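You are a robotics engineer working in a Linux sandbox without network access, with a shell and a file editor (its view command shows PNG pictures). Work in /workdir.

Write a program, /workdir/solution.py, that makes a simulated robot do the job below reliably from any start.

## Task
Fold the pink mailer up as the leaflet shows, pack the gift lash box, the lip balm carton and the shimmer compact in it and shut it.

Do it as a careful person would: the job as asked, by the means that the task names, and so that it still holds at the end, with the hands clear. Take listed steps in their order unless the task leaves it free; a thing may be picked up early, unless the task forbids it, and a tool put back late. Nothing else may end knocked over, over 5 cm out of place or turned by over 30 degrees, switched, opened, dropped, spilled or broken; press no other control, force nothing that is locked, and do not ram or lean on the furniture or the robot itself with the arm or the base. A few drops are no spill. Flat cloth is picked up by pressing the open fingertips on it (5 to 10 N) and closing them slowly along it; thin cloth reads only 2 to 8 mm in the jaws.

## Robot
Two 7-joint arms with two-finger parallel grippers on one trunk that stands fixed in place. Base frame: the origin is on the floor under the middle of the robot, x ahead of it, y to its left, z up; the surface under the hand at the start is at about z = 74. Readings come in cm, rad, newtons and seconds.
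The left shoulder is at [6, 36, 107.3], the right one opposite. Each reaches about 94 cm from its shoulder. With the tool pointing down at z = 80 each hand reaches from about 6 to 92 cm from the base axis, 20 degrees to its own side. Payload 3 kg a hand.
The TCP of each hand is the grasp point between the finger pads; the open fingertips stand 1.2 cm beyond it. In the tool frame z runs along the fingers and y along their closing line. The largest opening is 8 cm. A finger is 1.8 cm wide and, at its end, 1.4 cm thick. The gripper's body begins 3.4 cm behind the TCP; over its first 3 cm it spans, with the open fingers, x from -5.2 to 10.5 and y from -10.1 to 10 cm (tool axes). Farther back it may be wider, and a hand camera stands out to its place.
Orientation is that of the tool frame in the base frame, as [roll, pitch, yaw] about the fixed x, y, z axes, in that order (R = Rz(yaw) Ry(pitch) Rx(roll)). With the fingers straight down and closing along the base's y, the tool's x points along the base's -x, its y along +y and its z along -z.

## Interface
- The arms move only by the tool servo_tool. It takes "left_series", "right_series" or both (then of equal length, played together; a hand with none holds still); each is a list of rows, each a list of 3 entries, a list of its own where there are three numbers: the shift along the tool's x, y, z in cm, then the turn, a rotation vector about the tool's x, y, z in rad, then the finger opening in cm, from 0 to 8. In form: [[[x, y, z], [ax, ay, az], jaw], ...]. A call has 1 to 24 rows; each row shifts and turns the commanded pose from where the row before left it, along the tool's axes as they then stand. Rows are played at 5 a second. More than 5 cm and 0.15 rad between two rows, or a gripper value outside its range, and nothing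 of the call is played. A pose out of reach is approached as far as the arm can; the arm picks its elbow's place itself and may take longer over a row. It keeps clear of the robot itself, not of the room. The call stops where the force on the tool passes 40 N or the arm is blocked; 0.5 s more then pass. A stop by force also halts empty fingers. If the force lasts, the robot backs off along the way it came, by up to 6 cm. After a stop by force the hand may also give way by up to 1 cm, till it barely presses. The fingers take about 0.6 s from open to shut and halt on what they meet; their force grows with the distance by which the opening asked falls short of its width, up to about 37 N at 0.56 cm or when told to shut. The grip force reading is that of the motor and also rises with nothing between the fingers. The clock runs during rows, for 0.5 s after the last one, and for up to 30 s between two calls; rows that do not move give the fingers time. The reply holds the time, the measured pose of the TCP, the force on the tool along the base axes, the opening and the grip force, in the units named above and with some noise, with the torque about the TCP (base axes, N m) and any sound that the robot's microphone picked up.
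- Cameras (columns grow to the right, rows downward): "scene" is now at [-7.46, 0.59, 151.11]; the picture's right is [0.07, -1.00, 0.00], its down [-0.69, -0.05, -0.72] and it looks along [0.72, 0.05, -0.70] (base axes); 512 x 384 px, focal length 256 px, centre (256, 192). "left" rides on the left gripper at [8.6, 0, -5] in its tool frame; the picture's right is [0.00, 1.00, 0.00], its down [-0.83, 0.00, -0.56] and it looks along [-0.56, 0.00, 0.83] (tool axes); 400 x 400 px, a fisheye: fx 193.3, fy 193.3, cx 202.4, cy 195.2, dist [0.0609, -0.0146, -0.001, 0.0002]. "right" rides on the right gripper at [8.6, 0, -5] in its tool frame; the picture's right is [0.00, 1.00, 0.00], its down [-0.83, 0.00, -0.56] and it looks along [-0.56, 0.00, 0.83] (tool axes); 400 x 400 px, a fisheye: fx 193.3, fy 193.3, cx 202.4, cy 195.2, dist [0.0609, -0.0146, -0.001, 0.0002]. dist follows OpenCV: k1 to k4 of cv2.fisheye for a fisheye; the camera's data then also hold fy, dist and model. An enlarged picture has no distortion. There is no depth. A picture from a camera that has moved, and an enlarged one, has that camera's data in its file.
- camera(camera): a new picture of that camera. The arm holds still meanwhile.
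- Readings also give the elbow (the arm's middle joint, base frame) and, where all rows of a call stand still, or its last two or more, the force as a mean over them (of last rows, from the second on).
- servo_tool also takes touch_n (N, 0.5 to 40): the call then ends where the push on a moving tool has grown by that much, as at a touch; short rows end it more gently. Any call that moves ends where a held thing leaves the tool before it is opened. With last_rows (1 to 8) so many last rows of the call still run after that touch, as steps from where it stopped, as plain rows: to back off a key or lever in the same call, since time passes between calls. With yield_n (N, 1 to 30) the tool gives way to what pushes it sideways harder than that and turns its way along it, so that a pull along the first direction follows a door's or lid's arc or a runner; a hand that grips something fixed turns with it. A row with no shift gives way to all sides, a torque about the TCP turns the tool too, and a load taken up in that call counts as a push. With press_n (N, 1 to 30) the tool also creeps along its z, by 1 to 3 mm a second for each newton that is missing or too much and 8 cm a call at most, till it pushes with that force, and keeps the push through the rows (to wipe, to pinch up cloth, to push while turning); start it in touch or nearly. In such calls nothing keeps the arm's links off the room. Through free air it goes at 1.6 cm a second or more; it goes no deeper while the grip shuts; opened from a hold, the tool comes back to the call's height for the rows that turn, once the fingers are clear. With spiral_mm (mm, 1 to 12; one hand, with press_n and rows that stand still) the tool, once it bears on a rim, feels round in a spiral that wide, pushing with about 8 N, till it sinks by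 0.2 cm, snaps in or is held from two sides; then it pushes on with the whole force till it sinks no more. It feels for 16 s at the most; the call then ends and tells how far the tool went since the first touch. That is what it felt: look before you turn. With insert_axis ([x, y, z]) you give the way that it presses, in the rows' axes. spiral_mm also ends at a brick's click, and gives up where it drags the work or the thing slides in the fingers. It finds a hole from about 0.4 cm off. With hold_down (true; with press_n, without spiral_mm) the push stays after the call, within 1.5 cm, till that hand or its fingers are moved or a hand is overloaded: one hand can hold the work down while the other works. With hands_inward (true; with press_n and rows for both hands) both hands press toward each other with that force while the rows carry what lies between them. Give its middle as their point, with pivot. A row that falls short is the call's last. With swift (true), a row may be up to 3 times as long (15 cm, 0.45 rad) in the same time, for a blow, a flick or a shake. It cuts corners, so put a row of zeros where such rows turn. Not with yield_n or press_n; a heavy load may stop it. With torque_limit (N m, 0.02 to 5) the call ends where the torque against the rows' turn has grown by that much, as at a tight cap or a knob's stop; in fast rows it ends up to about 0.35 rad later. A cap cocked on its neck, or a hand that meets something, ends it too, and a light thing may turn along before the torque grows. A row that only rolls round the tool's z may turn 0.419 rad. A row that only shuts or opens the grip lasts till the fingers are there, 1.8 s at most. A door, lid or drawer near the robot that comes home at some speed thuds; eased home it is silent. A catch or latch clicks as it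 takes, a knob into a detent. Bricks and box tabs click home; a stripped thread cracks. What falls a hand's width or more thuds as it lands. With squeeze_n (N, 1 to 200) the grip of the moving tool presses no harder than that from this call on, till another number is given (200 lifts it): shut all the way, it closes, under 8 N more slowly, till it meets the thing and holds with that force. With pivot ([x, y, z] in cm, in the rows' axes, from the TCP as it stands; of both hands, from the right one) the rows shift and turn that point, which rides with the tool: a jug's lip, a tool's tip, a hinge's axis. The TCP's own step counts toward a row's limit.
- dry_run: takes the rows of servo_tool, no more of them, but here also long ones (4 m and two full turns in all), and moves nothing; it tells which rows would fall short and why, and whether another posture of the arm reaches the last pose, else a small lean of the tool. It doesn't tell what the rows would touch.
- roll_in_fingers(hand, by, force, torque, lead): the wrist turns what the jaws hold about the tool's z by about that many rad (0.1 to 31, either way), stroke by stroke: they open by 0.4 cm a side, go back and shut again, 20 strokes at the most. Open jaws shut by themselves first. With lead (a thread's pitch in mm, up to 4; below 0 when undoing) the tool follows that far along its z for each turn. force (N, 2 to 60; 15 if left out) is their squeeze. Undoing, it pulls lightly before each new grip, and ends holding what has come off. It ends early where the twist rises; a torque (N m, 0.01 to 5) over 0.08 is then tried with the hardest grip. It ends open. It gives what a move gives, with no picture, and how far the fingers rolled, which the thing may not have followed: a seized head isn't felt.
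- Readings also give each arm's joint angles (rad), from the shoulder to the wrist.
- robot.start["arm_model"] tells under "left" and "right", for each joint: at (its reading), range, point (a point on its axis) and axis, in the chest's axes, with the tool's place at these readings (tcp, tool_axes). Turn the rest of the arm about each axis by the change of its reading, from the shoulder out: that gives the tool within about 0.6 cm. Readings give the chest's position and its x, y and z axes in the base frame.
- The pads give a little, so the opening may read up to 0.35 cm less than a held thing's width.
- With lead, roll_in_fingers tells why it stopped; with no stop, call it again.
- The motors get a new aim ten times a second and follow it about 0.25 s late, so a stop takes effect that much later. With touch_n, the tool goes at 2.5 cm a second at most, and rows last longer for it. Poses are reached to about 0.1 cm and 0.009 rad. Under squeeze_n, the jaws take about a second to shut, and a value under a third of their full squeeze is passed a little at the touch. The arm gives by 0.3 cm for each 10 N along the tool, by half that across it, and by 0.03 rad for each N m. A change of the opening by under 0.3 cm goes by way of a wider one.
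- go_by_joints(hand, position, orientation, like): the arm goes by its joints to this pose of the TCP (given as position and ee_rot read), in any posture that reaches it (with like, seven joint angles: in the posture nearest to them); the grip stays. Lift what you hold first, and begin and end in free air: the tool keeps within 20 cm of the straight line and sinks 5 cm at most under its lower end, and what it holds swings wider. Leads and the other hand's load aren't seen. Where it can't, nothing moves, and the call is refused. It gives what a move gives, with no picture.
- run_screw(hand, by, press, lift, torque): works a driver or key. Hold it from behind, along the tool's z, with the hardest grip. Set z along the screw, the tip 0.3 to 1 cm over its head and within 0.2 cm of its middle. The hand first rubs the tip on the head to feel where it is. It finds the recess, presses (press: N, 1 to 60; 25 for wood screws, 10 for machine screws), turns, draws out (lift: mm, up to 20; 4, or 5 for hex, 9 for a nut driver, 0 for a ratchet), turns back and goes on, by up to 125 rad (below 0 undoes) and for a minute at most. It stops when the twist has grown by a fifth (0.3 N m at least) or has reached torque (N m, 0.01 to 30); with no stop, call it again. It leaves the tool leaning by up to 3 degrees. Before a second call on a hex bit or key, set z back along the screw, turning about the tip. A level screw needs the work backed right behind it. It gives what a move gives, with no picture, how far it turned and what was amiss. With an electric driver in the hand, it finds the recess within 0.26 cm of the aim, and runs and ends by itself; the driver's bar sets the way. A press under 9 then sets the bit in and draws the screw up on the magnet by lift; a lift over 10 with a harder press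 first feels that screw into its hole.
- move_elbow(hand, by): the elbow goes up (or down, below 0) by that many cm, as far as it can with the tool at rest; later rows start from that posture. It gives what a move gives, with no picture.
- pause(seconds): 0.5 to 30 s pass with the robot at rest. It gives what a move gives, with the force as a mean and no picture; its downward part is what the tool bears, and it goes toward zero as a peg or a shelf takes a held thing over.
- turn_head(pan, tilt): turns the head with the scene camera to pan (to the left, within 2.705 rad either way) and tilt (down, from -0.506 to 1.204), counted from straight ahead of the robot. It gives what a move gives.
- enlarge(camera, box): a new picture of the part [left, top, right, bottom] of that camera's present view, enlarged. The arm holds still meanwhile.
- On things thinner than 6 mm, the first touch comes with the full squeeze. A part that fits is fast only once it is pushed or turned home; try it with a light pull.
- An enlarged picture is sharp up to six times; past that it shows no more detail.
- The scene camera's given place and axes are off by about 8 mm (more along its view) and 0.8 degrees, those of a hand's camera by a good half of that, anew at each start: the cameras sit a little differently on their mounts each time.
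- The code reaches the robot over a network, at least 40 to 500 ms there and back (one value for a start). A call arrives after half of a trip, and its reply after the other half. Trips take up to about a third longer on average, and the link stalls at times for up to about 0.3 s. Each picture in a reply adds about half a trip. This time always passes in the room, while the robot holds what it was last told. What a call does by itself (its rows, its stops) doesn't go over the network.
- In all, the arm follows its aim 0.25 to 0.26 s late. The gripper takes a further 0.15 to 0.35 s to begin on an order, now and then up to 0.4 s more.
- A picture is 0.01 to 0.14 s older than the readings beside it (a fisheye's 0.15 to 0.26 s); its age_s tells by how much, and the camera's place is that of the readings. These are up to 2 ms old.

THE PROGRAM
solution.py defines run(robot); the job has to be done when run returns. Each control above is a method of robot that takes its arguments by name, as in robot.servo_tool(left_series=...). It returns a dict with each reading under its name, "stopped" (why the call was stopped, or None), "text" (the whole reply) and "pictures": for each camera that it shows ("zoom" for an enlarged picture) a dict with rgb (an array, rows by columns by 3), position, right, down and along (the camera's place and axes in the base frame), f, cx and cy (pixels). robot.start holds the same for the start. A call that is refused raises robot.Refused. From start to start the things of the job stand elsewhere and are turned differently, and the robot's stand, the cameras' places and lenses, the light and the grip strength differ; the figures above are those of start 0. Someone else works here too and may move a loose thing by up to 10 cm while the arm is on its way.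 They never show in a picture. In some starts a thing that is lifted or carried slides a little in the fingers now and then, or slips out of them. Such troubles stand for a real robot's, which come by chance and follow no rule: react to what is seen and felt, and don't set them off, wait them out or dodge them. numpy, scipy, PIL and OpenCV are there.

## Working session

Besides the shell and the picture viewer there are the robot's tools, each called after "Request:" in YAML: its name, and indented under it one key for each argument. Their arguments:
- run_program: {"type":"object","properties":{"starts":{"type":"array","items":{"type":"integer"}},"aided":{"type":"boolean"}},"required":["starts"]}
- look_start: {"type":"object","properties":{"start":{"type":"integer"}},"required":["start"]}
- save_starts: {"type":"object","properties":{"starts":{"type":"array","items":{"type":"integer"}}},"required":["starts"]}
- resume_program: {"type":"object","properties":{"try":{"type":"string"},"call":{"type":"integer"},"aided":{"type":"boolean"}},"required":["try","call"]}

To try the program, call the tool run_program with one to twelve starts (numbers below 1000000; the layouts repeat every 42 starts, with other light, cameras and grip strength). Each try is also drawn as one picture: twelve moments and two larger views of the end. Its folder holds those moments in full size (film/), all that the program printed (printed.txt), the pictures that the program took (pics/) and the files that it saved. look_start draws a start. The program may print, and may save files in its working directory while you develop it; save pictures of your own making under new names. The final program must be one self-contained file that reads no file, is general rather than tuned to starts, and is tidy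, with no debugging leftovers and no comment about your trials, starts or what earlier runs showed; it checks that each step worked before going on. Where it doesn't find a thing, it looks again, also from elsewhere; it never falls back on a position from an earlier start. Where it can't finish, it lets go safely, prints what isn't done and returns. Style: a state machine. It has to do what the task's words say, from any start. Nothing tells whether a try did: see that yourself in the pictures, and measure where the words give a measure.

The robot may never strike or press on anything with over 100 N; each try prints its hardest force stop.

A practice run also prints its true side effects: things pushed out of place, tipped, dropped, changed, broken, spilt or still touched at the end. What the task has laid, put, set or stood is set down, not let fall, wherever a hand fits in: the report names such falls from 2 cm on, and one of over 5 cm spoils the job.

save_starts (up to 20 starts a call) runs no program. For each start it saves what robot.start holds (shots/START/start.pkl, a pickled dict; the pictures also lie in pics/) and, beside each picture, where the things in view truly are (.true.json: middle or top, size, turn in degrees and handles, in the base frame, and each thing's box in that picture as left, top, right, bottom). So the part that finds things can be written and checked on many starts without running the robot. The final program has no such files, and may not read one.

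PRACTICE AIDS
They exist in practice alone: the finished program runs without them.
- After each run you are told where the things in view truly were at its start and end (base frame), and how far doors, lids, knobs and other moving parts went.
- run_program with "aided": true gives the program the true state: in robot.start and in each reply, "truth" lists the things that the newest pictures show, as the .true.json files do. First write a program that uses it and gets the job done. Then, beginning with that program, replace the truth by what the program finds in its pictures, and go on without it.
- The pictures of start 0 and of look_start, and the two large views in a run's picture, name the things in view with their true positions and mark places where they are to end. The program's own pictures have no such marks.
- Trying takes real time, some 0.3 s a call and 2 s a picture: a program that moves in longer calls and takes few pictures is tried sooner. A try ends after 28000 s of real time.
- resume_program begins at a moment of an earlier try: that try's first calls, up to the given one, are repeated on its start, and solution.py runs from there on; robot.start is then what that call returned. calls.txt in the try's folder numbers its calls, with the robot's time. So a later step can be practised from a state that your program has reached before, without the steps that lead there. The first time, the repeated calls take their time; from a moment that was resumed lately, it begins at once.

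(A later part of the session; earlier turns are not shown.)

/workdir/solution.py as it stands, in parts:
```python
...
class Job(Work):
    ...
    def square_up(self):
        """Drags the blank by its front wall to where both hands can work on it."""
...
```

Request:
run_program:
  starts: [30,31,32,33,34,35,36,37,38,39,40,41]

```text
start 30: the program ran to its end; ended at 886 s after 426 calls; force stops 0; side effects: none; picture: runs/071_start30/film.png
truly, at the start (base frame, cm): pink mailer middle [51.5, 2.9, 74.1], turned 8.0 degrees; gift lash box middle [50.0, -31.6, 75.4], turned 170.0 degrees; pink mailer inside top [51.5, 3.3, 74.3], turned 8.0 degrees; lip balm carton middle [58.7, -33.2, 75.4], turned 170.0 degrees; shimmer compact middle [67.3, -34.8, 75.4], turned 80.0 degrees; pink mailer back wall middle [50.2, 12.3, 74.1], turned to -0.0 degrees (shut 90.0, open 0.0); pink mailer left outer wall middle [38.2, 1.0, 74.1], turned to 0.0 degrees (shut 90.0, open 0.0); pink mailer left back ear middle [37.5, 10.4, 74.1], turned to 0.0 degrees (shut 90.0, open 0.0); pink mailer front wall middle [52.9, -6.6, 74.1], turned to 0.0 degrees (shut 90.0, open 0.0); pink mailer left wall top middle [34.7, 0.5, 74.1], turned to 0.0 degrees (shut 90.0, open 0.0); pink mailer left front ear middle [40.1, -8.3, 74.1], turned to -0.0 degrees (shut 90.0, open 0.0); pink mailer lid middle [48.9, 21.6, 74.1], turned to 0.0 degrees (shut 90.0, open 0.0); pink mailer right outer wall middle [64.9, 4.7, 74.1], turned to 0.0 degrees (shut 90.0, open 0.0); pink mailer right back ear middle [63.0, 14.0, 74.1], turned to 0.0 degrees (shut 90.0, open 0.0); pink mailer left inner wall middle [31.3, 0.0, 74.1], turned to 0.0 degrees (shut 90.0, open 0.0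); pink mailer left lid wing middle [37.5, 20.1, 74.1], turned to 0.0 degrees (shut 90.0, open 0.0)
truly, at the end (base frame, cm): pink mailer middle [50.5, 20.9, 74.1], turned -91.0 degrees; pink mailer left wall top middle [50.6, 30.9, 80.5], turned to 88.3 degrees (shut 90.0, open 0.0); pink mailer left outer wall middle [50.6, 31.2, 77.3], turned to 89.6 degrees (shut 90.0, open 0.0); pink mailer left inner wall middle [50.6, 30.5, 77.4], turned to 91.1 degrees (shut 90.0, open 0.0); gift board middle [58.7, -33.2, 74.3], turned 80.0 degrees; pink mailer lid middle [50.5, 20.9, 80.2], turned to 90.9 degrees (shut 90.0, open 0.0); pink mailer front wall middle [43.9, 21.0, 77.3], turned to 87.3 degrees (shut 90.0, open 0.0); pink mailer tuck flap middle [44.3, 21.0, 77.2], turned to 88.7 degrees (shut 90.0, open 0.0); pink mailer back wall middle [56.8, 20.8, 77.3], turned to 91.2 degrees (shut 90.0, open 0.0)
truly, parts that move: pink mailer back wall turns from 90 (shut) to 0 (open) degrees: -0 at the start, -0 to 153.5 on the way, 91.2 at the end; pink mailer left outer wall turns from 90 (shut) to 0 (open) degrees: 0 at the start, -0.8 to 90.4 on the way, 89.6 at the end; pink mailer left back ear turns from 90 (shut) to 0 (open) degrees: 0 at the start, -49.3 to 147.4 on the way, 89.6 at the end; pink mailer front wall turns from 90 (shut) to 0 (open) degrees: 0 at the start, 0 to 99.4 on the way, 87.3 at the end; pink mailer left wall top turns from 90 (shut) to 0 (open) degrees: 0 at the start, 0 to 98.1 on the way, 88.3 at the end; pink mailer left front ear turns from 90 (shut) to 0 (open) degrees: -0 at the start, -0 to 155.8 on the way, 89.5 at the end; pink mailer lid turns from 90 (shut) to 0 (open) degrees: 0 at the start, -2.8 to 92.7 on the way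, 90.9 at the end; pink mailer right outer wall turns from 90 (shut) to 0 (open) degrees: 0 at the start, -0.7 to 90.4 on the way, 89.6 at the end
The mailer is packed and shut.

start 31: the program ran to its end; ended at 795 s after 415 calls; force stops 0; side effects: none; picture: runs/071_start31/film.png
truly, at the start (base frame, cm): pink mailer middle [62.5, 9.8, 74.1], turned 26.0 degrees; gift lash box middle [57.9, -35.2, 75.4], turned -113.0 degrees; pink mailer inside top [62.3, 10.2, 74.3], turned 26.0 degrees; lip balm carton middle [61.3, -27.1, 75.4], turned -113.0 degrees; shimmer compact middle [64.6, -18.9, 75.4], turned 157.0 degrees; pink mailer back wall middle [58.3, 18.4, 74.1], turned to -0.0 degrees (shut 90.0, open 0.0); pink mailer left back ear middle [46.8, 12.6, 74.1], turned to 0.0 degrees (shut 90.0, open 0.0); pink mailer left outer wall middle [50.4, 3.9, 74.1], turned to 0.0 degrees (shut 90.0, open 0.0); pink mailer left wall top middle [47.2, 2.4, 74.1], turned to 0.0 degrees (shut 90.0, open 0.0); pink mailer left lid wing middle [43.7, 21.9, 74.1], turned to 0.0 degrees (shut 90.0, open 0.0); pink mailer lid middle [54.1, 26.8, 74.1], turned to 0.0 degrees (shut 90.0, open 0.0); pink mailer left inner wall middle [44.1, 0.8, 74.1], turned to 0.0 degrees (shut 90.0, open 0.0); pink mailer left front ear middle [55.1, -4.3, 74.1], turned to -0.0 degrees (shut 90.0, open 0.0); pink mailer front wall middle [66.7, 1.3, 74.1], turned to 0.0 degrees (shut 90.0, open 0.0); pink mailer right back ear middle [69.9, 23.9, 74.1], turned to 0.0 degrees (shut 90.0, open 0.0); gift board middle [61.3, -27.1, 74.3], turned 157.0 degrees
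truly, at the end (base frame, cm): pink mailer middle [52.2, 22.0, 74.1], turned -91.0 degrees; pink mailer left wall top middle [52.3, 32.0, 80.5], turned to 88.4 degrees (shut 90.0, open 0.0); pink mailer left outer wall middle [52.3, 32.3, 77.3], turned to 89.6 degrees (shut 90.0, open 0.0); pink mailer left inner wall middle [52.3, 31.6, 77.4], turned to 90.9 degrees (shut 90.0, open 0.0); pink mailer front wall middle [45.6, 22.0, 77.3], turned to 86.6 degrees (shut 90.0, open 0.0); pink mailer lid middle [52.2, 22.0, 80.2], turned to 90.9 degrees (shut 90.0, open 0.0); pink mailer tuck flap middle [46.0, 22.0, 77.2], turned to 88.7 degrees (shut 90.0, open 0.0); pink mailer back wall middle [58.5, 21.9, 77.3], turned to 91.2 degrees (shut 90.0, open 0.0); gift board middle [61.3, -27.1, 74.3], turned 157.0 degrees
truly, parts that move: pink mailer back wall turns from 90 (shut) to 0 (open) degrees: -0 at the start, -0 to 152.8 on the way, 91.2 at the end; pink mailer left back ear turns from 90 (shut) to 0 (open) degrees: 0 at the start, -46.5 to 146.5 on the way, 89.6 at the end; pink mailer left outer wall turns from 90 (shut) to 0 (open) degrees: 0 at the start, 0 to 90.4 on the way, 89.6 at the end; pink mailer left wall top turns from 90 (shut) to 0 (open) degrees: 0 at the start, 0 to 98.1 on the way, 88.4 at the end; pink mailer left lid wing turns from 90 (shut) to 0 (open) degrees: 0 at the start, 0 to 172 on the way, 94 at the end; pink mailer lid turns from 90 (shut) to 0 (open) degrees: 0 at the start, -1.4 to 92 on the way, 90.9 at the end; pink mailer left inner wall turns from 90 (shut) to 0 (open) degrees: 0 at the start, 0 to 109.4 on the way, 90.9 at the end; pink mailer left front ear turns from 90 (shut) to 0 (open) degrees: -0 at the start,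 -0 to 157.9 on the way, 89.5 at the end
The mailer is packed and shut.

start 32: the program ran to its end; ended at 850 s after 458 calls; force stops 1, the hardest at 40 N; side effects: none; picture: runs/071_start32/film.png
truly, at the start (base frame, cm): pink mailer middle [46.0, 29.9, 74.1], turned -62.0 degrees; gift lash box middle [52.7, -17.6, 75.4], turned -163.0 degrees; pink mailer inside top [46.4, 30.1, 74.3], turned -62.0 degrees; lip balm carton middle [61.1, -15.0, 75.4], turned -163.0 degrees; shimmer compact middle [69.6, -12.5, 75.4], turned 107.0 degrees; gift board middle [61.1, -15.0, 74.3], turned 107.0 degrees; pink mailer back wall middle [54.5, 34.4, 74.1], turned to -0.0 degrees (shut 90.0, open 0.0); pink mailer lid middle [62.8, 38.7, 74.1], turned to 0.0 degrees (shut 90.0, open 0.0); pink mailer right lid wing middle [68.3, 28.6, 74.1], turned to 0.0 degrees (shut 90.0, open 0.0); pink mailer right back ear middle [60.3, 22.9, 74.1], turned to 0.0 degrees (shut 90.0, open 0.0); pink mailer left lid wing middle [57.5, 49.0, 74.1], turned to 0.0 degrees (shut 90.0, open 0.0); pink mailer left back ear middle [48.4, 45.7, 74.1], turned to 0.0 degrees (shut 90.0, open 0.0); pink mailer tuck flap middle [70.8, 42.9, 74.1], turned to -0.0 degrees (shut 90.0, open 0.0); pink mailer right outer wall middle [52.3, 18.0, 74.1], turned to 0.0 degrees (shut 90.0, open 0.0); pink mailer left outer wall middle [39.7, 41.9, 74.1], turned to 0.0 degrees (shut 90.0, open 0.0); pink mailer right wall top middle [53.9, 14.9, 74.1], turned to 0.0 degrees (shut 90.0, open 0.0)
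truly, at the end (base frame, cm): pink mailer middle [50.9, 14.7, 74.1], turned -90.0 degrees; pink mailer left wall top middle [50.9, 24.7, 80.5], turned to 89.9 degrees (shut 90.0, open 0.0); pink mailer left outer wall middle [50.9, 25.0, 77.3], turned to 89.6 degrees (shut 90.0, open 0.0); pink mailer left inner wall middle [50.9, 24.3, 77.3], turned to 89.5 degrees (shut 90.0, open 0.0); pink mailer lid middle [50.9, 14.7, 80.2], turned to 90.9 degrees (shut 90.0, open 0.0); pink mailer front wall middle [44.4, 14.6, 77.3], turned to 87.7 degrees (shut 90.0, open 0.0)
truly, parts that move: pink mailer back wall turns from 90 (shut) to 0 (open) degrees: -0 at the start, -0 to 152.3 on the way, 91.2 at the end; pink mailer lid turns from 90 (shut) to 0 (open) degrees: 0 at the start, -2.8 to 93.1 on the way, 90.9 at the end; pink mailer right lid wing turns from 90 (shut) to 0 (open) degrees: 0 at the start, 0 to 172 on the way, 93.9 at the end; pink mailer right back ear turns from 90 (shut) to 0 (open) degrees: 0 at the start, -44.4 to 150.6 on the way, 89.6 at the end; pink mailer left lid wing turns from 90 (shut) to 0 (open) degrees: 0 at the start, 0 to 172 on the way, 94.3 at the end; pink mailer left back ear turns from 90 (shut) to 0 (open) degrees: 0 at the start, -44.4 to 145.4 on the way, 89.6 at the end; pink mailer tuck flap turns from 90 (shut) to 0 (open) degrees: -0 at the start, -0 to 113.8 on the way, 88.7 at the end; pink mailer right outer wall turns from 90 (shut) to 0 (open) degrees: 0 at the start, -0.2 to 90.4 on the way, 89.6 at the end
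Could not fold in the left ears: stopped in row 1 (right hand): the force on the tool passed its limit at 40 N (the readings are from after the stop); the commanded pose is now the measured one.
The mailer is packed and shut.

start 33: the program ran to its end; ended at 873 s after 430 calls; force stops 0; side effects: none; picture: runs/071_start33/film.png
truly, at the start (base frame, cm): pink mailer middle [53.3, 21.3, 74.1], turned -74.0 degrees; gift lash box middle [57.0, -19.3, 75.4], turned 0.0 degrees; pink mailer inside top [53.6, 21.4, 74.3], turned -74.0 degrees; lip balm carton middle [48.2, -19.4, 75.4], turned 0.0 degrees; shimmer compact middle [39.4, -19.4, 75.4], turned -90.0 degrees; pink mailer back wall middle [62.4, 24.0, 74.1], turned to -0.0 degrees (shut 90.0, open 0.0); pink mailer left back ear middle [58.7, 36.3, 74.1], turned to 0.0 degrees (shut 90.0, open 0.0); gift board middle [48.2, -19.4, 74.3], turned -90.0 degrees; pink mailer left outer wall middle [49.5, 34.2, 74.1], turned to 0.0 degrees (shut 90.0, open 0.0); pink mailer left wall top middle [48.5, 37.6, 74.1], turned to 0.0 degrees (shut 90.0, open 0.0); pink mailer lid middle [71.4, 26.6, 74.1], turned to 0.0 degrees (shut 90.0, open 0.0); pink mailer front wall middle [44.1, 18.6, 74.1], turned to 0.0 degrees (shut 90.0, open 0.0); pink mailer left lid wing middle [68.3, 37.7, 74.1], turned to 0.0 degrees (shut 90.0, open 0.0); pink mailer left front ear middle [40.6, 30.9, 74.1], turned to -0.0 degrees (shut 90.0, open 0.0); pink mailer left inner wall middle [47.5, 40.9, 74.1], turned to 0.0 degrees (shut 90.0, open 0.0); pink mailer right back ear middle [65.9, 11.6, 74.1], turned to 0.0 degrees (shut 90.0, open 0.0)
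truly, at the end (base frame, cm): pink mailer middle [53.0, 15.2, 74.1], turned -90.0 degrees; pink mailer left wall top middle [53.0, 25.2, 80.5], turned to 88.0 degrees (shut 90.0, open 0.0); pink mailer left outer wall middle [53.0, 25.5, 77.3], turned to 89.6 degrees (shut 90.0, open 0.0); pink mailer left inner wall middle [53.0, 24.8, 77.4], turned to 91.3 degrees (shut 90.0, open 0.0); gift board middle [48.2, -19.4, 74.3], turned -90.0 degrees; pink mailer front wall middle [46.4, 15.2, 77.3], turned to 86.5 degrees (shut 90.0, open 0.0)
truly, parts that move: pink mailer back wall turns from 90 (shut) to 0 (open) degrees: -0 at the start, -0 to 152.3 on the way, 91.2 at the end; pink mailer left back ear turns from 90 (shut) to 0 (open) degrees: 0 at the start, -44.6 to 145.9 on the way, 89.6 at the end; pink mailer left outer wall turns from 90 (shut) to 0 (open) degrees: 0 at the start, -0.1 to 90.4 on the way, 89.6 at the end; pink mailer left wall top turns from 90 (shut) to 0 (open) degrees: 0 at the start, 0 to 97.8 on the way, 88 at the end; pink mailer lid turns from 90 (shut) to 0 (open) degrees: 0 at the start, -2.6 to 91.2 on the way, 90.8 at the end; pink mailer front wall turns from 90 (shut) to 0 (open) degrees: 0 at the start, 0 to 98 on the way, 86.5 at the end; pink mailer left lid wing turns from 90 (shut) to 0 (open) degrees: 0 at the start, 0 to 172 on the way, 94.9 at the end; pink mailer left front ear turns from 90 (shut) to 0 (open) degrees: -0 at the start, -0 to 156.7 on the way, 89.5 at the end
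The mailer is packed and shut.

start 34: the program ran to its end; ended at 853 s after 448 calls; force stops 2, the hardest at 40 N; side effects: none; picture: runs/071_start34/film.png
truly, at the start (base frame, cm): pink mailer middle [58.8, -7.6, 74.1], turned -19.0 degrees; gift lash box middle [63.9, -34.7, 75.4], turned 11.0 degrees; pink mailer inside top [58.9, -7.3, 74.3], turned -19.0 degrees; lip balm carton middle [55.3, -36.5, 75.4], turned 11.0 degrees; shimmer compact middle [46.7, -38.2, 75.4], turned -79.0 degrees; gift board middle [55.3, -36.5, 74.3], turned -79.0 degrees; pink mailer back wall middle [62.0, 1.4, 74.1], turned to -0.0 degrees (shut 90.0, open 0.0); pink mailer right back ear middle [74.1, -3.0, 74.1], turned to 0.0 degrees (shut 90.0, open 0.0); pink mailer right outer wall middle [71.5, -12.1, 74.1], turned to 0.0 degrees (shut 90.0, open 0.0); pink mailer lid middle [65.1, 10.2, 74.1], turned to 0.0 degrees (shut 90.0, open 0.0); pink mailer front wall middle [55.6, -16.6, 74.1], turned to 0.0 degrees (shut 90.0, open 0.0); pink mailer left back ear middle [49.8, 5.5, 74.1], turned to 0.0 degrees (shut 90.0, open 0.0); pink mailer left outer wall middle [46.1, -3.2, 74.1], turned to 0.0 degrees (shut 90.0, open 0.0); pink mailer right wall top middle [74.8, -13.3, 74.1], turned to 0.0 degrees (shut 90.0, open 0.0); pink mailer right lid wing middle [76.0, 6.5, 74.1], turned to 0.0 degrees (shut 90.0, open 0.0); pink mailer right front ear middle [67.8, -20.8, 74.1], turned to -0.0 degrees (shut 90.0, open 0.0)
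truly, at the end (base frame, cm): pink mailer left wall top middle [52.5, 32.1, 80.5], turned to 87.5 degrees (shut 90.0, open 0.0); pink mailer left front ear middle [48.7, 32.0, 77.4], turned to 89.5 degrees (shut 90.0, open 0.0); pink mailer left outer wall middle [52.5, 32.4, 77.3], turned to 89.6 degrees (shut 90.0, open 0.0); pink mailer left inner wall middle [52.5, 31.7, 77.4], turned to 91.9 degrees (shut 90.0, open 0.0); gift board middle [55.3, -36.5, 74.3], turned -79.0 degrees; pink mailer front wall middle [45.9, 22.0, 77.3], turned to 86.0 degrees (shut 90.0, open 0.0); pink mailer lid middle [52.6, 22.0, 80.2], turned to 91.0 degrees (shut 90.0, open 0.0); pink mailer tuck flap middle [46.4, 22.0, 77.2], turned to 88.6 degrees (shut 90.0, open 0.0); pink mailer back wall middle [58.9, 22.1, 77.3], turned to 91.1 degrees (shut 90.0, open 0.0)
truly, parts that move: pink mailer back wall turns from 90 (shut) to 0 (open) degrees: -0 at the start, -0 to 152.2 on the way, 91.1 at the end; pink mailer right back ear turns from 90 (shut) to 0 (open) degrees: 0 at the start, -44.4 to 147.4 on the way, 89.6 at the end; pink mailer right outer wall turns from 90 (shut) to 0 (open) degrees: 0 at the start, -0.5 to 90.4 on the way, 89.6 at the end; pink mailer lid turns from 90 (shut) to 0 (open) degrees: 0 at the start, -3.5 to 92.5 on the way, 91 at the end; pink mailer front wall turns from 90 (shut) to 0 (open) degrees: 0 at the start, 0 to 97.3 on the way, 86 at the end; pink mailer left back ear turns from 90 (shut) to 0 (open) degrees: 0 at the start, -44.4 to 145.7 on the way, 89.6 at the end; pink mailer left outer wall turns from 90 (shut) to 0 (open) degrees: 0 at the start, 0 to 90.4 on the way, 89.6 at the end; pink mailer right wall top turns from 90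 (shut) to 0 (open) degrees: 0 at the start, -0.1 to 87.6 on the way, 85.3 at the end
Could not roll in the left side: stopped in row 13 (right hand): the force on the tool passed its limit at 40 N (the readings are from after the stop); the commanded pose is now the measured one.
Could not roll in the left side: stopped in row 14 (left hand): the force on the tool passed its limit at 40 N (the readings are from after the stop); the commanded pose is now the measured one.
The mailer is packed and shut.

start 35: the program ran to its end; ended at 806 s after 433 calls; force stops 0; side effects: none; picture: runs/071_start35/film.png
truly, at the start (base frame, cm): pink mailer middle [57.0, 24.4, 74.1], turned -71.0 degrees; gift lash box middle [74.7, -15.4, 75.4], turned 67.0 degrees; pink mailer inside top [57.4, 24.6, 74.3], turned -71.0 degrees; lip balm carton middle [71.3, -23.5, 75.4], turned 67.0 degrees; shimmer compact middle [67.9, -31.6, 75.4], turned -23.0 degrees; pink mailer front wall middle [48.0, 21.3, 74.1], turned to 0.0 degrees (shut 90.0, open 0.0); gift board middle [71.3, -23.5, 74.3], turned -23.0 degrees; pink mailer left front ear middle [43.9, 33.5, 74.1], turned to -0.0 degrees (shut 90.0, open 0.0); pink mailer left outer wall middle [52.6, 37.2, 74.1], turned to 0.0 degrees (shut 90.0, open 0.0); pink mailer right front ear middle [52.3, 9.2, 74.1], turned to -0.0 degrees (shut 90.0, open 0.0); pink mailer left wall top middle [51.5, 40.5, 74.1], turned to 0.0 degrees (shut 90.0, open 0.0); pink mailer right outer wall middle [61.4, 11.7, 74.1], turned to 0.0 degrees (shut 90.0, open 0.0); pink mailer left inner wall middle [50.4, 43.7, 74.1], turned to 0.0 degrees (shut 90.0, open 0.0); pink mailer back wall middle [66.1, 27.5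, 74.1], turned to -0.0 degrees (shut 90.0, open 0.0); pink mailer left back ear middle [61.7, 39.7, 74.1], turned to 0.0 degrees (shut 90.0, open 0.0); pink mailer right wall top middle [62.6, 8.4, 74.1], turned to 0.0 degrees (shut 90.0, open 0.0)
truly, at the end (base frame, cm): pink mailer middle [52.5, 22.1, 74.1], turned -91.0 degrees; pink mailer left wall top middle [52.6, 32.1, 80.5], turned to 87.9 degrees (shut 90.0, open 0.0); pink mailer left outer wall middle [52.6, 32.4, 77.3], turned to 89.6 degrees (shut 90.0, open 0.0); pink mailer left inner wall middle [52.6, 31.7, 77.4], turned to 91.5 degrees (shut 90.0, open 0.0); pink mailer front wall middle [45.9, 22.1, 77.3], turned to 86.9 degrees (shut 90.0, open 0.0); pink mailer lid middle [52.5, 22.1, 80.2], turned to 91.3 degrees (shut 90.0, open 0.0); pink mailer tuck flap middle [46.3, 22.1, 77.2], turned to 88.2 degrees (shut 90.0, open 0.0); pink mailer back wall middle [58.8, 22.0, 77.3], turned to 90.8 degrees (shut 90.0, open 0.0)
truly, parts that move: pink mailer front wall turns from 90 (shut) to 0 (open) degrees: 0 at the start, 0 to 97.8 on the way, 86.9 at the end; pink mailer left front ear turns from 90 (shut) to 0 (open) degrees: -0 at the start, -0 to 156.8 on the way, 89.5 at the end; pink mailer left outer wall turns from 90 (shut) to 0 (open) degrees: 0 at the start, 0 to 90.5 on the way, 89.6 at the end; pink mailer right front ear turns from 90 (shut) to 0 (open) degrees: -0 at the start, -0.1 to 159.5 on the way, 89.5 at the end; pink mailer left wall top turns from 90 (shut) to 0 (open) degrees: 0 at the start, 0 to 98.4 on the way, 87.9 at the end; pink mailer right outer wall turns from 90 (shut) to 0 (open) degrees: 0 at the start, -0.5 to 90.4 on the way, 89.6 at the end; pink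 mailer left inner wall turns from 90 (shut) to 0 (open) degrees: 0 at the start, 0 to 110.6 on the way, 91.5 at the end; pink mailer back wall turns from 90 (shut) to 0 (open) degrees: -0 at the start, -0 to 151.9 on the way, 90.8 at the end
The mailer is packed and shut.

start 36: the program ran to its end; ended at 856 s after 422 calls; force stops 0; side effects: none; picture: runs/071_start36/film.png
truly, at the start (base frame, cm): pink mailer middle [47.2, 10.1, 74.1], turned -104.0 degrees; gift lash box middle [61.0, -19.3, 75.4], turned 47.0 degrees; pink mailer inside top [47.5, 10.0, 74.3], turned -104.0 degrees; lip balm carton middle [55.0, -25.7, 75.4], turned 47.0 degrees; shimmer compact middle [49.1, -32.2, 75.4], turned -43.0 degrees; gift board middle [55.0, -25.7, 74.3], turned -43.0 degrees; pink mailer back wall middle [56.4, 7.8, 74.1], turned to -0.0 degrees (shut 90.0, open 0.0); pink mailer left lid wing middle [68.5, 16.7, 74.1], turned to 0.0 degrees (shut 90.0, open 0.0); pink mailer lid middle [65.5, 5.5, 74.1], turned to 0.0 degrees (shut 90.0, open 0.0); pink mailer left back ear middle [59.4, 20.3, 74.1], turned to 0.0 degrees (shut 90.0, open 0.0); pink mailer tuck flap middle [74.3, 3.3, 74.1], turned to -0.0 degrees (shut 90.0, open 0.0); pink mailer left outer wall middle [50.4, 23.2, 74.1], turned to 0.0 degrees (shut 90.0, open 0.0); pink mailer left wall top middle [51.3, 26.6, 74.1], turned to 0.0 degrees (shut 90.0, open 0.0); pink mailer right lid wing middle [62.8, -5.7, 74.1], turned to 0.0 degrees (shut 90.0, open 0.0); pink mailer right inner wall middle [42.2, -9.7, 74.1], turned to 0.0 degrees (shut 90.0, open 0.0); pink mailer right back ear middle [53.2, -4.6, 74.1], turned to 0.0 degrees (shut 90.0, open 0.0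)
truly, at the end (base frame, cm): pink mailer middle [52.8, 21.7, 74.1], turned -91.0 degrees; pink mailer left wall top middle [52.9, 31.8, 80.5], turned to 88.6 degrees (shut 90.0, open 0.0); pink mailer left outer wall middle [52.9, 32.1, 77.3], turned to 89.6 degrees (shut 90.0, open 0.0); pink mailer left inner wall middle [52.9, 31.4, 77.4], turned to 90.7 degrees (shut 90.0, open 0.0); pink mailer front wall middle [46.3, 21.8, 77.3], turned to 88.1 degrees (shut 90.0, open 0.0); pink mailer tuck flap middle [46.6, 21.8, 77.2], turned to 88.6 degrees (shut 90.0, open 0.0); pink mailer lid middle [52.8, 21.7, 80.2], turned to 90.9 degrees (shut 90.0, open 0.0); gift board middle [55.0, -25.7, 74.3], turned -43.0 degrees; pink mailer back wall middle [59.1, 21.7, 77.3], turned to 91.1 degrees (shut 90.0, open 0.0)
truly, parts that move: pink mailer back wall turns from 90 (shut) to 0 (open) degrees: -0 at the start, -0 to 152.6 on the way, 91.1 at the end; pink mailer left lid wing turns from 90 (shut) to 0 (open) degrees: 0 at the start, 0 to 172 on the way, 95.7 at the end; pink mailer lid turns from 90 (shut) to 0 (open) degrees: 0 at the start, -3.1 to 91.4 on the way, 90.9 at the end; pink mailer left back ear turns from 90 (shut) to 0 (open) degrees: 0 at the start, -45.8 to 147 on the way, 89.6 at the end; pink mailer tuck flap turns from 90 (shut) to 0 (open) degrees: -0 at the start, -0 to 116.6 on the way, 88.6 at the end; pink mailer left outer wall turns from 90 (shut) to 0 (open) degrees: 0 at the start, 0 to 90.4 on the way, 89.6 at the end; pink mailer left wall top turns from 90 (shut) to 0 (open) degrees: 0 at the start, -0.1 to 98.4 on the way, 88.6 at the end; pink mailer right lid wing turns from 90 (shut) to 0 (open) degrees: 0 at the start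, 0 to 172 on the way, 95.4 at the end
The mailer is packed and shut.

start 37: the program ran to its end; ended at 933 s after 422 calls; force stops 0; side effects: none; picture: runs/071_start37/film.png
truly, at the start (base frame, cm): pink mailer middle [56.9, 7.9, 74.1], turned 43.0 degrees; gift lash box middle [33.4, -15.5, 75.4], turned 123.0 degrees; pink mailer inside top [56.7, 8.1, 74.3], turned 43.0 degrees; lip balm carton middle [38.3, -22.8, 75.4], turned 123.0 degrees; shimmer compact middle [43.1, -30.2, 75.4], turned 33.0 degrees; pink mailer back wall middle [50.4, 14.8, 74.1], turned to -0.0 degrees (shut 90.0, open 0.0); pink mailer right outer wall middle [66.8, 17.1, 74.1], turned to 0.0 degrees (shut 90.0, open 0.0); pink mailer right back ear middle [59.9, 23.5, 74.1], turned to 0.0 degrees (shut 90.0, open 0.0); pink mailer front wall middle [63.5, 0.9, 74.1], turned to 0.0 degrees (shut 90.0, open 0.0); pink mailer right wall top middle [69.4, 19.5, 74.1], turned to 0.0 degrees (shut 90.0, open 0.0); pink mailer lid middle [44.0, 21.7, 74.1], turned to 0.0 degrees (shut 90.0, open 0.0); pink mailer left outer wall middle [47.1, -1.4, 74.1], turned to 0.0 degrees (shut 90.0, open 0.0); pink mailer left back ear middle [41.1, 6.0, 74.1], turned to 0.0 degrees (shut 90.0, open 0.0); pink mailer right front ear middle [72.8, 9.8, 74.1], turned to -0.0 degrees (shut 90.0, open 0.0); pink mailer right lid wing middle [52.4, 29.7, 74.1], turned to 0.0 degrees (shut 90.0, open 0.0); pink mailer right inner wall middle [71.9, 21.8, 74.1], turned to 0.0 degrees (shut 90.0, open 0.0)
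truly, at the end (base frame, cm): pink mailer middle [52.9, 22.2, 74.1], turned -90.0 degrees; pink mailer left wall top middle [53.0, 32.2, 80.5], turned to 90.0 degrees (shut 90.0, open 0.0); pink mailer left outer wall middle [53.0, 32.6, 77.3], turned to 89.6 degrees (shut 90.0, open 0.0); pink mailer left inner wall middle [53.0, 31.9, 77.3], turned to 89.3 degrees (shut 90.0, open 0.0); pink mailer front wall middle [46.4, 22.3, 77.3], turned to 87.9 degrees (shut 90.0, open 0.0); pink mailer tuck flap middle [46.8, 22.3, 77.2], turned to 88.7 degrees (shut 90.0, open 0.0); pink mailer lid middle [52.9, 22.2, 80.2], turned to 90.9 degrees (shut 90.0, open 0.0); gift board middle [38.3, -22.8, 74.3], turned 33.0 degrees; pink mailer back wall middle [59.2, 22.2, 77.3], turned to 91.2 degrees (shut 90.0, open 0.0)
truly, parts that move: pink mailer back wall turns from 90 (shut) to 0 (open) degrees: -0 at the start, -0 to 151.9 on the way, 91.2 at the end; pink mailer right outer wall turns from 90 (shut) to 0 (open) degrees: 0 at the start, -0.6 to 90.4 on the way, 89.6 at the end; pink mailer right back ear turns from 90 (shut) to 0 (open) degrees: 0 at the start, -43.2 to 150 on the way, 89.6 at the end; pink mailer front wall turns from 90 (shut) to 0 (open) degrees: 0 at the start, 0 to 99.2 on the way, 87.9 at the end; pink mailer right wall top turns from 90 (shut) to 0 (open) degrees: 0 at the start, 0 to 88 on the way, 84.8 at the end; pink mailer lid turns from 90 (shut) to 0 (open) degrees: 0 at the start, -3.2 to 90.9 on the way, 90.9 at the end; pink mailer left outer wall turns from 90 (shut) to 0 (open) degrees: 0 at the start, 0 to 90.4 on the way, 89.6 at the end; pink mailer left back ear turns from 90 (shut) to 0 (open) degrees: 0 at the start,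 -43.2 to 145.2 on the way, 89.6 at the end
The mailer is packed and shut.

start 38: the program ran to its end; ended at 782 s after 447 calls; force stops 0; side effects: none; picture: runs/071_start38/film.png
truly, at the start (base frame, cm): pink mailer middle [50.2, 17.9, 74.2], turned -107.0 degrees; gift lash box middle [54.4, -27.9, 75.4], turned -80.0 degrees; pink mailer inside top [50.6, 17.8, 74.3], turned -107.0 degrees; lip balm carton middle [53.0, -19.2, 75.4], turned -80.0 degrees; shimmer compact middle [51.5, -10.5, 75.4], turned -170.0 degrees; gift board middle [53.0, -19.2, 74.3], turned -170.0 degrees; pink mailer back wall middle [59.3, 15.1, 74.2], turned to -0.0 degrees (shut 90.0, open 0.0); pink mailer front wall middle [41.1, 20.7, 74.2], turned to -0.0 degrees (shut 90.0, open 0.0); pink mailer left outer wall middle [54.1, 30.8, 74.2], turned to -0.0 degrees (shut 90.0, open 0.0); pink mailer left back ear middle [63.0, 27.5, 74.2], turned to 0.0 degrees (shut 90.0, open 0.0); pink mailer left front ear middle [44.9, 33.0, 74.2], turned to -0.0 degrees (shut 90.0, open 0.0); pink mailer left wall top middle [55.2, 34.2, 74.2], turned to 0.0 degrees (shut 90.0, open 0.0); pink mailer right outer wall middle [46.3, 5.0, 74.2], turned to -0.0 degrees (shut 90.0, open 0.0); pink mailer right back ear middle [55.4, 2.9, 74.2], turned to -0.0 degrees (shut 90.0, open 0.0); pink mailer right front ear middle [37.4, 8.4, 74.2], turned to -0.0 degrees (shut 90.0, open 0.0); pink mailer lid middle [68.3, 12.4, 74.2], turned to 0.0 degrees (shut 90.0, open 0.0)
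truly, at the end (base frame, cm): pink mailer middle [50.9, 14.7, 74.1], turned -89.0 degrees; pink mailer left wall top middle [50.8, 24.7, 80.5], turned to 88.7 degrees (shut 90.0, open 0.0); pink mailer left front ear middle [47.0, 24.7, 77.4], turned to 89.6 degrees (shut 90.0, open 0.0); pink mailer left outer wall middle [50.8, 25.0, 77.3], turned to 89.5 degrees (shut 90.0, open 0.0); pink mailer left inner wall middle [50.8, 24.3, 77.4], turned to 90.7 degrees (shut 90.0, open 0.0)
truly, parts that move: pink mailer back wall turns from 90 (shut) to 0 (open) degrees: -0 at the start, -0.1 to 151 on the way, 89.4 at the end; pink mailer front wall turns from 90 (shut) to 0 (open) degrees: -0 at the start, -0 to 97.7 on the way, 84.5 at the end; pink mailer left outer wall turns from 90 (shut) to 0 (open) degrees: -0 at the start, -0 to 90.4 on the way, 89.5 at the end; pink mailer left back ear turns from 90 (shut) to 0 (open) degrees: 0 at the start, -39.7 to 146.7 on the way, 89.6 at the end; pink mailer left front ear turns from 90 (shut) to 0 (open) degrees: -0 at the start, -0 to 159 on the way, 89.6 at the end; pink mailer left wall top turns from 90 (shut) to 0 (open) degrees: 0 at the start, 0 to 98.2 on the way, 88.7 at the end; pink mailer right outer wall turns from 90 (shut) to 0 (open) degrees: -0 at the start, -0.3 to 90.4 on the way, 89.6 at the end; pink mailer right back ear turns from 90 (shut) to 0 (open) degrees: -0 at the start, -39.7 to 145.1 on the way, 89.6 at the end
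The mailer is packed and shut.

start 39: the program ran to its end; ended at 1048 s after 482 calls; force stops 1, the hardest at 41 N; side effects: none; picture: runs/071_start39/film.png
truly, at the start (base frame, cm): pink mailer middle [56.3, 5.1, 74.1], turned -66.0 degrees; gift lash box middle [68.0, -30.5, 75.4], turned 17.0 degrees; pink mailer inside top [56.6, 5.2, 74.3], turned -66.0 degrees; lip balm carton middle [59.6, -33.1, 75.4], turned 17.0 degrees; shimmer compact middle [51.2, -35.7, 75.4], turned -73.0 degrees; gift board middle [59.6, -33.1, 74.3], turned -73.0 degrees; pink mailer left back ear middle [59.7, 20.6, 74.1], turned to 0.0 degrees (shut 90.0, open 0.0); pink mailer back wall middle [65.0, 8.9, 74.1], turned to -0.0 degrees (shut 90.0, open 0.0); pink mailer left lid wing middle [69.1, 23.3, 74.1], turned to 0.0 degrees (shut 90.0, open 0.0); pink mailer lid middle [73.6, 12.7, 74.1], turned to 0.0 degrees (shut 90.0, open 0.0); pink mailer left outer wall middle [50.8, 17.4, 74.1], turned to 0.0 degrees (shut 90.0, open 0.0); pink mailer left wall top middle [49.4, 20.6, 74.1], turned to 0.0 degrees (shut 90.0, open 0.0); pink mailer tuck flap middle [81.9, 16.4, 74.1], turned to -0.0 degrees (shut 90.0, open 0.0); pink mailer left inner wall middle [48.1, 23.8, 74.1], turned to 0.0 degrees (shut 90.0, open 0.0); pink mailer right lid wing middle [78.4, 2.2, 74.1], turned to 0.0 degrees (shut 90.0, open 0.0); pink mailer right back ear middle [70.1, -2.9, 74.1], turned to 0.0 degrees (shut 90.0, open 0.0)
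truly, at the end (base frame, cm): pink mailer middle [51.3, 22.2, 74.1], turned -90.0 degrees; pink mailer left wall top middle [51.3, 32.2, 80.5], turned to 88.4 degrees (shut 90.0, open 0.0); pink mailer left outer wall middle [51.3, 32.5, 77.3], turned to 89.6 degrees (shut 90.0, open 0.0); pink mailer left inner wall middle [51.3, 31.8, 77.4], turned to 90.9 degrees (shut 90.0, open 0.0); pink mailer lid middle [51.5, 22.2, 80.2], turned to 91.9 degrees (shut 90.0, open 0.0); pink mailer front wall middle [44.8, 22.1, 77.3], turned to 87.8 degrees (shut 90.0, open 0.0); pink mailer tuck flap middle [45.2, 22.1, 77.2], turned to 87.5 degrees (shut 90.0, open 0.0); gift board middle [59.6, -33.1, 74.3], turned -73.0 degrees; pink mailer back wall middle [57.7, 22.2, 77.3], turned to 90.1 degrees (shut 90.0, open 0.0)
truly, parts that move: pink mailer left back ear turns from 90 (shut) to 0 (open) degrees: 0 at the start, -43.5 to 147.6 on the way, 89.6 at the end; pink mailer back wall turns from 90 (shut) to 0 (open) degrees: -0 at the start, -0 to 152 on the way, 90.1 at the end; pink mailer left lid wing turns from 90 (shut) to 0 (open) degrees: 0 at the start, 0 to 172 on the way, 95.5 at the end; pink mailer lid turns from 90 (shut) to 0 (open) degrees: 0 at the start, -2.7 to 92 on the way, 91.9 at the end; pink mailer left outer wall turns from 90 (shut) to 0 (open) degrees: 0 at the start, 0 to 90.4 on the way, 89.6 at the end; pink mailer left wall top turns from 90 (shut) to 0 (open) degrees: 0 at the start, 0 to 98.2 on the way, 88.4 at the end; pink mailer tuck flap turns from 90 (shut) to 0 (open) degrees: -0 at the start, -0 to 116.2 on the way, 87.5 at the end; pink mailer left inner wall turns from 90 (shut) to 0 (open) degrees: 0 at the start, 0 to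 110.2 on the way, 90.9 at the end
Could not roll in the left side: stopped in row 2 (left hand): the force on the tool passed its limit at 41 N (the readings are from after the stop); the commanded pose is now the measured one.
Could not pack the gift lash box: the gift lash box is not in the fingers.
The mailer is packed and shut.

start 40: the program ran to its end; ended at 188 s after 127 calls; force stops 0; side effects: none; picture: runs/071_start40/film.png
truly, at the start (base frame, cm): pink mailer middle [54.8, 6.6, 74.1], turned -158.0 degrees; gift lash box middle [51.1, -29.0, 75.4], turned 83.0 degrees; pink mailer inside top [54.9, 6.3, 74.3], turned -158.0 degrees; lip balm carton middle [50.0, -37.8, 75.4], turned 83.0 degrees; shimmer compact middle [48.9, -46.5, 75.4], turned -7.0 degrees; pink mailer right outer wall middle [42.3, 1.5, 74.1], turned to 0.0 degrees (shut 90.0, open 0.0); pink mailer right front ear middle [39.3, 10.5, 74.1], turned to -0.0 degrees (shut 90.0, open 0.0); pink mailer front wall middle [51.2, 15.4, 74.1], turned to 0.0 degrees (shut 90.0, open 0.0); pink mailer right wall top middle [39.1, 0.2, 74.1], turned to 0.0 degrees (shut 90.0, open 0.0); gift board middle [50.0, -37.8, 74.3], turned -7.0 degrees; pink mailer right back ear middle [46.4, -7.0, 74.1], turned to 0.0 degrees (shut 90.0, open 0.0); pink mailer back wall middle [58.4, -2.2, 74.1], turned to -0.0 degrees (shut 90.0, open 0.0); pink mailer right inner wall middle [35.9, -1.1, 74.1], turned to 0.0 degrees (shut 90.0, open 0.0); pink mailer left outer wall middle [67.3, 11.7, 74.1], turned to 0.0 degrees (shut 90.0, open 0.0); pink mailer left front ear middle [63.1, 20.2, 74.1], turned to -0.0 degrees (shut 90.0, open 0.0); pink mailer right lid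 wing middle [51.3, -15.4, 74.1], turned to 0.0 degrees (shut 90.0, open 0.0)
truly, at the end (base frame, cm): pink mailer middle [54.8, 6.6, 74.1], turned -158.0 degrees; gift lash box middle [51.1, -29.0, 75.4], turned 83.0 degrees; pink mailer inside top [55.0, 6.2, 74.3], turned -158.0 degrees; lip balm carton middle [50.0, -37.8, 75.4], turned 83.0 degrees; shimmer compact middle [48.9, -46.5, 75.4], turned -7.0 degrees; gift board middle [50.0, -37.8, 74.3], turned -7.0 degrees
truly, parts that move: pink mailer right outer wall turns from 90 (shut) to 0 (open) degrees: 0 at the start, 0 to 0 on the way, 0 at the end; pink mailer right front ear turns from 90 (shut) to 0 (open) degrees: -0 at the start, -0 to -0 on the way, 0 at the end; pink mailer front wall turns from 90 (shut) to 0 (open) degrees: 0 at the start, 0 to 98.6 on the way, 53.2 at the end; pink mailer right wall top turns from 90 (shut) to 0 (open) degrees: 0 at the start, 0 to 0 on the way, -0 at the end; pink mailer right back ear turns from 90 (shut) to 0 (open) degrees: 0 at the start, 0 to 0 on the way, 0 at the end; pink mailer back wall turns from 90 (shut) to 0 (open) degrees: -0 at the start, -0 to -0 on the way, 0 at the end; pink mailer right inner wall turns from 90 (shut) to 0 (open) degrees: 0 at the start, 0 to 0 on the way, -0 at the end; pink mailer left outer wall turns from 90 (shut) to 0 (open) degrees: 0 at the start, 0 to 0 on the way, 0 at the end
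Could not fold up the back wall: the right hand fell 9 cm short.
Could not fold up the back wall: the right hand fell 10 cm short.
Could not fold up the back wall: the right hand fell 9 cm short.
Could not fold up the back wall: the right hand fell 9 cm short.
Not done: fold up the back wall, fold in the left ears, fold in the right ears, roll in the right side, roll in the left side, pack the gift lash box, pack the lip balm carton, pack the shimmer compact, fold the tuck flap, fold the right wing, fold the left wing, shut the lid.

start 41: the program ran to its end; ended at 948 s after 430 calls; force stops 0; side effects: none; picture: runs/071_start41/film.png
truly, at the start (base frame, cm): pink mailer middle [65.0, -3.6, 74.1], turned -21.0 degrees; gift lash box middle [56.9, -33.2, 75.4], turned -169.0 degrees; pink mailer inside top [65.2, -3.2, 74.3], turned -21.0 degrees; lip balm carton middle [65.6, -31.5, 75.4], turned -169.0 degrees; shimmer compact middle [74.2, -29.9, 75.4], turned 101.0 degrees; pink mailer left wall top middle [49.2, 2.5, 74.1], turned to 0.0 degrees (shut 90.0, open 0.0); pink mailer left outer wall middle [52.4, 1.3, 74.1], turned to 0.0 degrees (shut 90.0, open 0.0); pink mailer left back ear middle [56.4, 9.8, 74.1], turned to 0.0 degrees (shut 90.0, open 0.0); pink mailer left inner wall middle [46.0, 3.8, 74.1], turned to 0.0 degrees (shut 90.0, open 0.0); pink mailer left front ear middle [49.6, -7.7, 74.1], turned to -0.0 degrees (shut 90.0, open 0.0); pink mailer left lid wing middle [61.1, 18.4, 74.1], turned to 0.0 degrees (shut 90.0, open 0.0); pink mailer back wall middle [68.5, 5.3, 74.1], turned to -0.0 degrees (shut 90.0, open 0.0); pink mailer front wall middle [61.6, -12.5, 74.1], turned to 0.0 degrees (shut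 90.0, open 0.0); pink mailer lid middle [71.8, 14.1, 74.1], turned to 0.0 degrees (shut 90.0, open 0.0); gift board middle [65.6, -31.5, 74.3], turned 101.0 degrees; pink mailer tuck flap middle [75.1, 22.5, 74.1], turned to -0.0 degrees (shut 90.0, open 0.0)
truly, at the end (base frame, cm): pink mailer middle [52.6, 21.8, 74.1], turned -91.0 degrees; pink mailer left wall top middle [52.7, 31.8, 80.5], turned to 89.4 degrees (shut 90.0, open 0.0); pink mailer left outer wall middle [52.7, 32.1, 77.3], turned to 89.6 degrees (shut 90.0, open 0.0); pink mailer left inner wall middle [52.7, 31.4, 77.4], turned to 89.9 degrees (shut 90.0, open 0.0); pink mailer front wall middle [46.1, 21.8, 77.3], turned to 88.2 degrees (shut 90.0, open 0.0); pink mailer lid middle [52.6, 21.8, 80.2], turned to 91.3 degrees (shut 90.0, open 0.0); pink mailer tuck flap middle [46.5, 21.8, 77.2], turned to 88.2 degrees (shut 90.0, open 0.0); gift board middle [65.6, -31.5, 74.3], turned 101.0 degrees; pink mailer back wall middle [58.9, 21.7, 77.3], turned to 90.8 degrees (shut 90.0, open 0.0)
truly, parts that move: pink mailer left wall top turns from 90 (shut) to 0 (open) degrees: 0 at the start, 0 to 97.9 on the way, 89.4 at the end; pink mailer left outer wall turns from 90 (shut) to 0 (open) degrees: 0 at the start, 0 to 90.5 on the way, 89.6 at the end; pink mailer left back ear turns from 90 (shut) to 0 (open) degrees: 0 at the start, -37.7 to 145.1 on the way, 89.6 at the end; pink mailer left inner wall turns from 90 (shut) to 0 (open) degrees: 0 at the start, 0 to 109.2 on the way, 89.9 at the end; pink mailer left front ear turns from 90 (shut) to 0 (open) degrees: -0 at the start, -0 to 158.1 on the way, 89.6 at the end; pink mailer left lid wing turns from 90 (shut) to 0 (open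) degrees: 0 at the start, 0 to 172 on the way, 95.4 at the end; pink mailer back wall turns from 90 (shut) to 0 (open) degrees: -0 at the start, -0 to 150.5 on the way, 90.8 at the end; pink mailer front wall turns from 90 (shut) to 0 (open) degrees: 0 at the start, 0 to 99.9 on the way, 88.2 at the end
The mailer is packed and shut.
```

View /workdir/runs/071_start40/film.png

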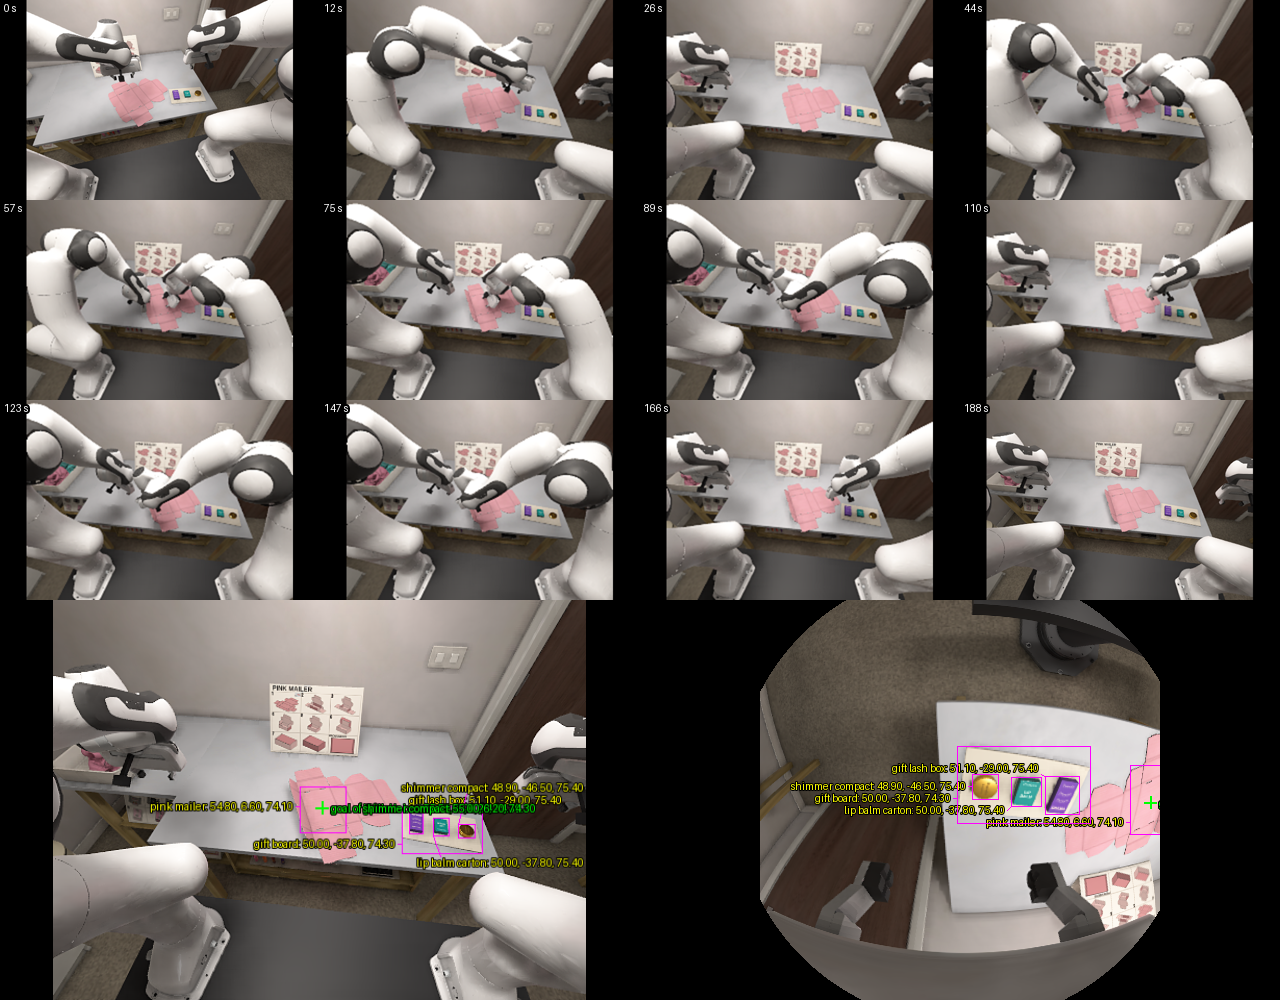

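```bash
cd /workdir
grep -n "truth\|pickle\|open(" solution.py; ls runs/071_start40; sed -n 40,75p runs/071_start40/calls.txt | cut -c1-200
```

```text
1795:    def reopen(self):
1809:            self.reopen()
calls.txt
film
film.png
pics
printed.txt
solution.py
40 53.7 s servo_tool
41 54.5 s servo_tool
42 57.5 s servo_tool
43 62.9 s servo_tool
44 63.7 s servo_tool
45 66.5 s servo_tool
46 69.0 s pause
47 71.5 s servo_tool
48 73.0 s servo_tool
49 75.0 s servo_tool
50 76.6 s servo_tool
51 78.0 s servo_tool
52 81.8 s servo_tool
53 84.6 s go_by_joints
54 84.7 s enlarge
55 84.8 s camera
56 84.9 s camera
57 85.3 s enlarge
58 86.7 s servo_tool
59 89.3 s servo_tool
60 90.3 s servo_tool
61 92.9 s servo_tool
62 93.7 s servo_tool
63 94.7 s servo_tool
64 98.9 s servo_tool
65 102.2 s go_by_joints
66 103.6 s servo_tool
67 104.8 s servo_tool
68 106.6 s servo_tool
69 106.7 s enlarge
70 110.2 s servo_tool
71 111.7 s go_by_joints
72 113.7 s servo_tool
73 113.8 s enlarge
74 113.9 s camera
75 114.0 s camera
```

Request:
save_starts:
  starts: [30,31,32,33,34,35,36,37,38,39,40,41]

```text
shots/30: start.pkl, pics/000_scene.true.json, pics/000_right.true.json, pics/000_left.true.json
shots/31: start.pkl, pics/000_scene.true.json, pics/000_right.true.json, pics/000_left.true.json
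shots/32: start.pkl, pics/000_scene.true.json, pics/000_right.true.json, pics/000_left.true.json
shots/33: start.pkl, pics/000_scene.true.json, pics/000_right.true.json, pics/000_left.true.json
shots/34: start.pkl, pics/000_scene.true.json, pics/000_right.true.json, pics/000_left.true.json
shots/35: start.pkl, pics/000_scene.true.json, pics/000_right.true.json, pics/000_left.true.json
shots/36: start.pkl, pics/000_scene.true.json, pics/000_right.true.json, pics/000_left.true.json
shots/37: start.pkl, pics/000_scene.true.json, pics/000_right.true.json, pics/000_left.true.json
shots/38: start.pkl, pics/000_scene.true.json, pics/000_right.true.json, pics/000_left.true.json
shots/39: start.pkl, pics/000_scene.true.json, pics/000_right.true.json, pics/000_left.true.json
shots/40: start.pkl, pics/000_scene.true.json, pics/000_right.true.json, pics/000_left.true.json
shots/41: start.pkl, pics/000_scene.true.json, pics/000_right.true.json, pics/000_left.true.json
```

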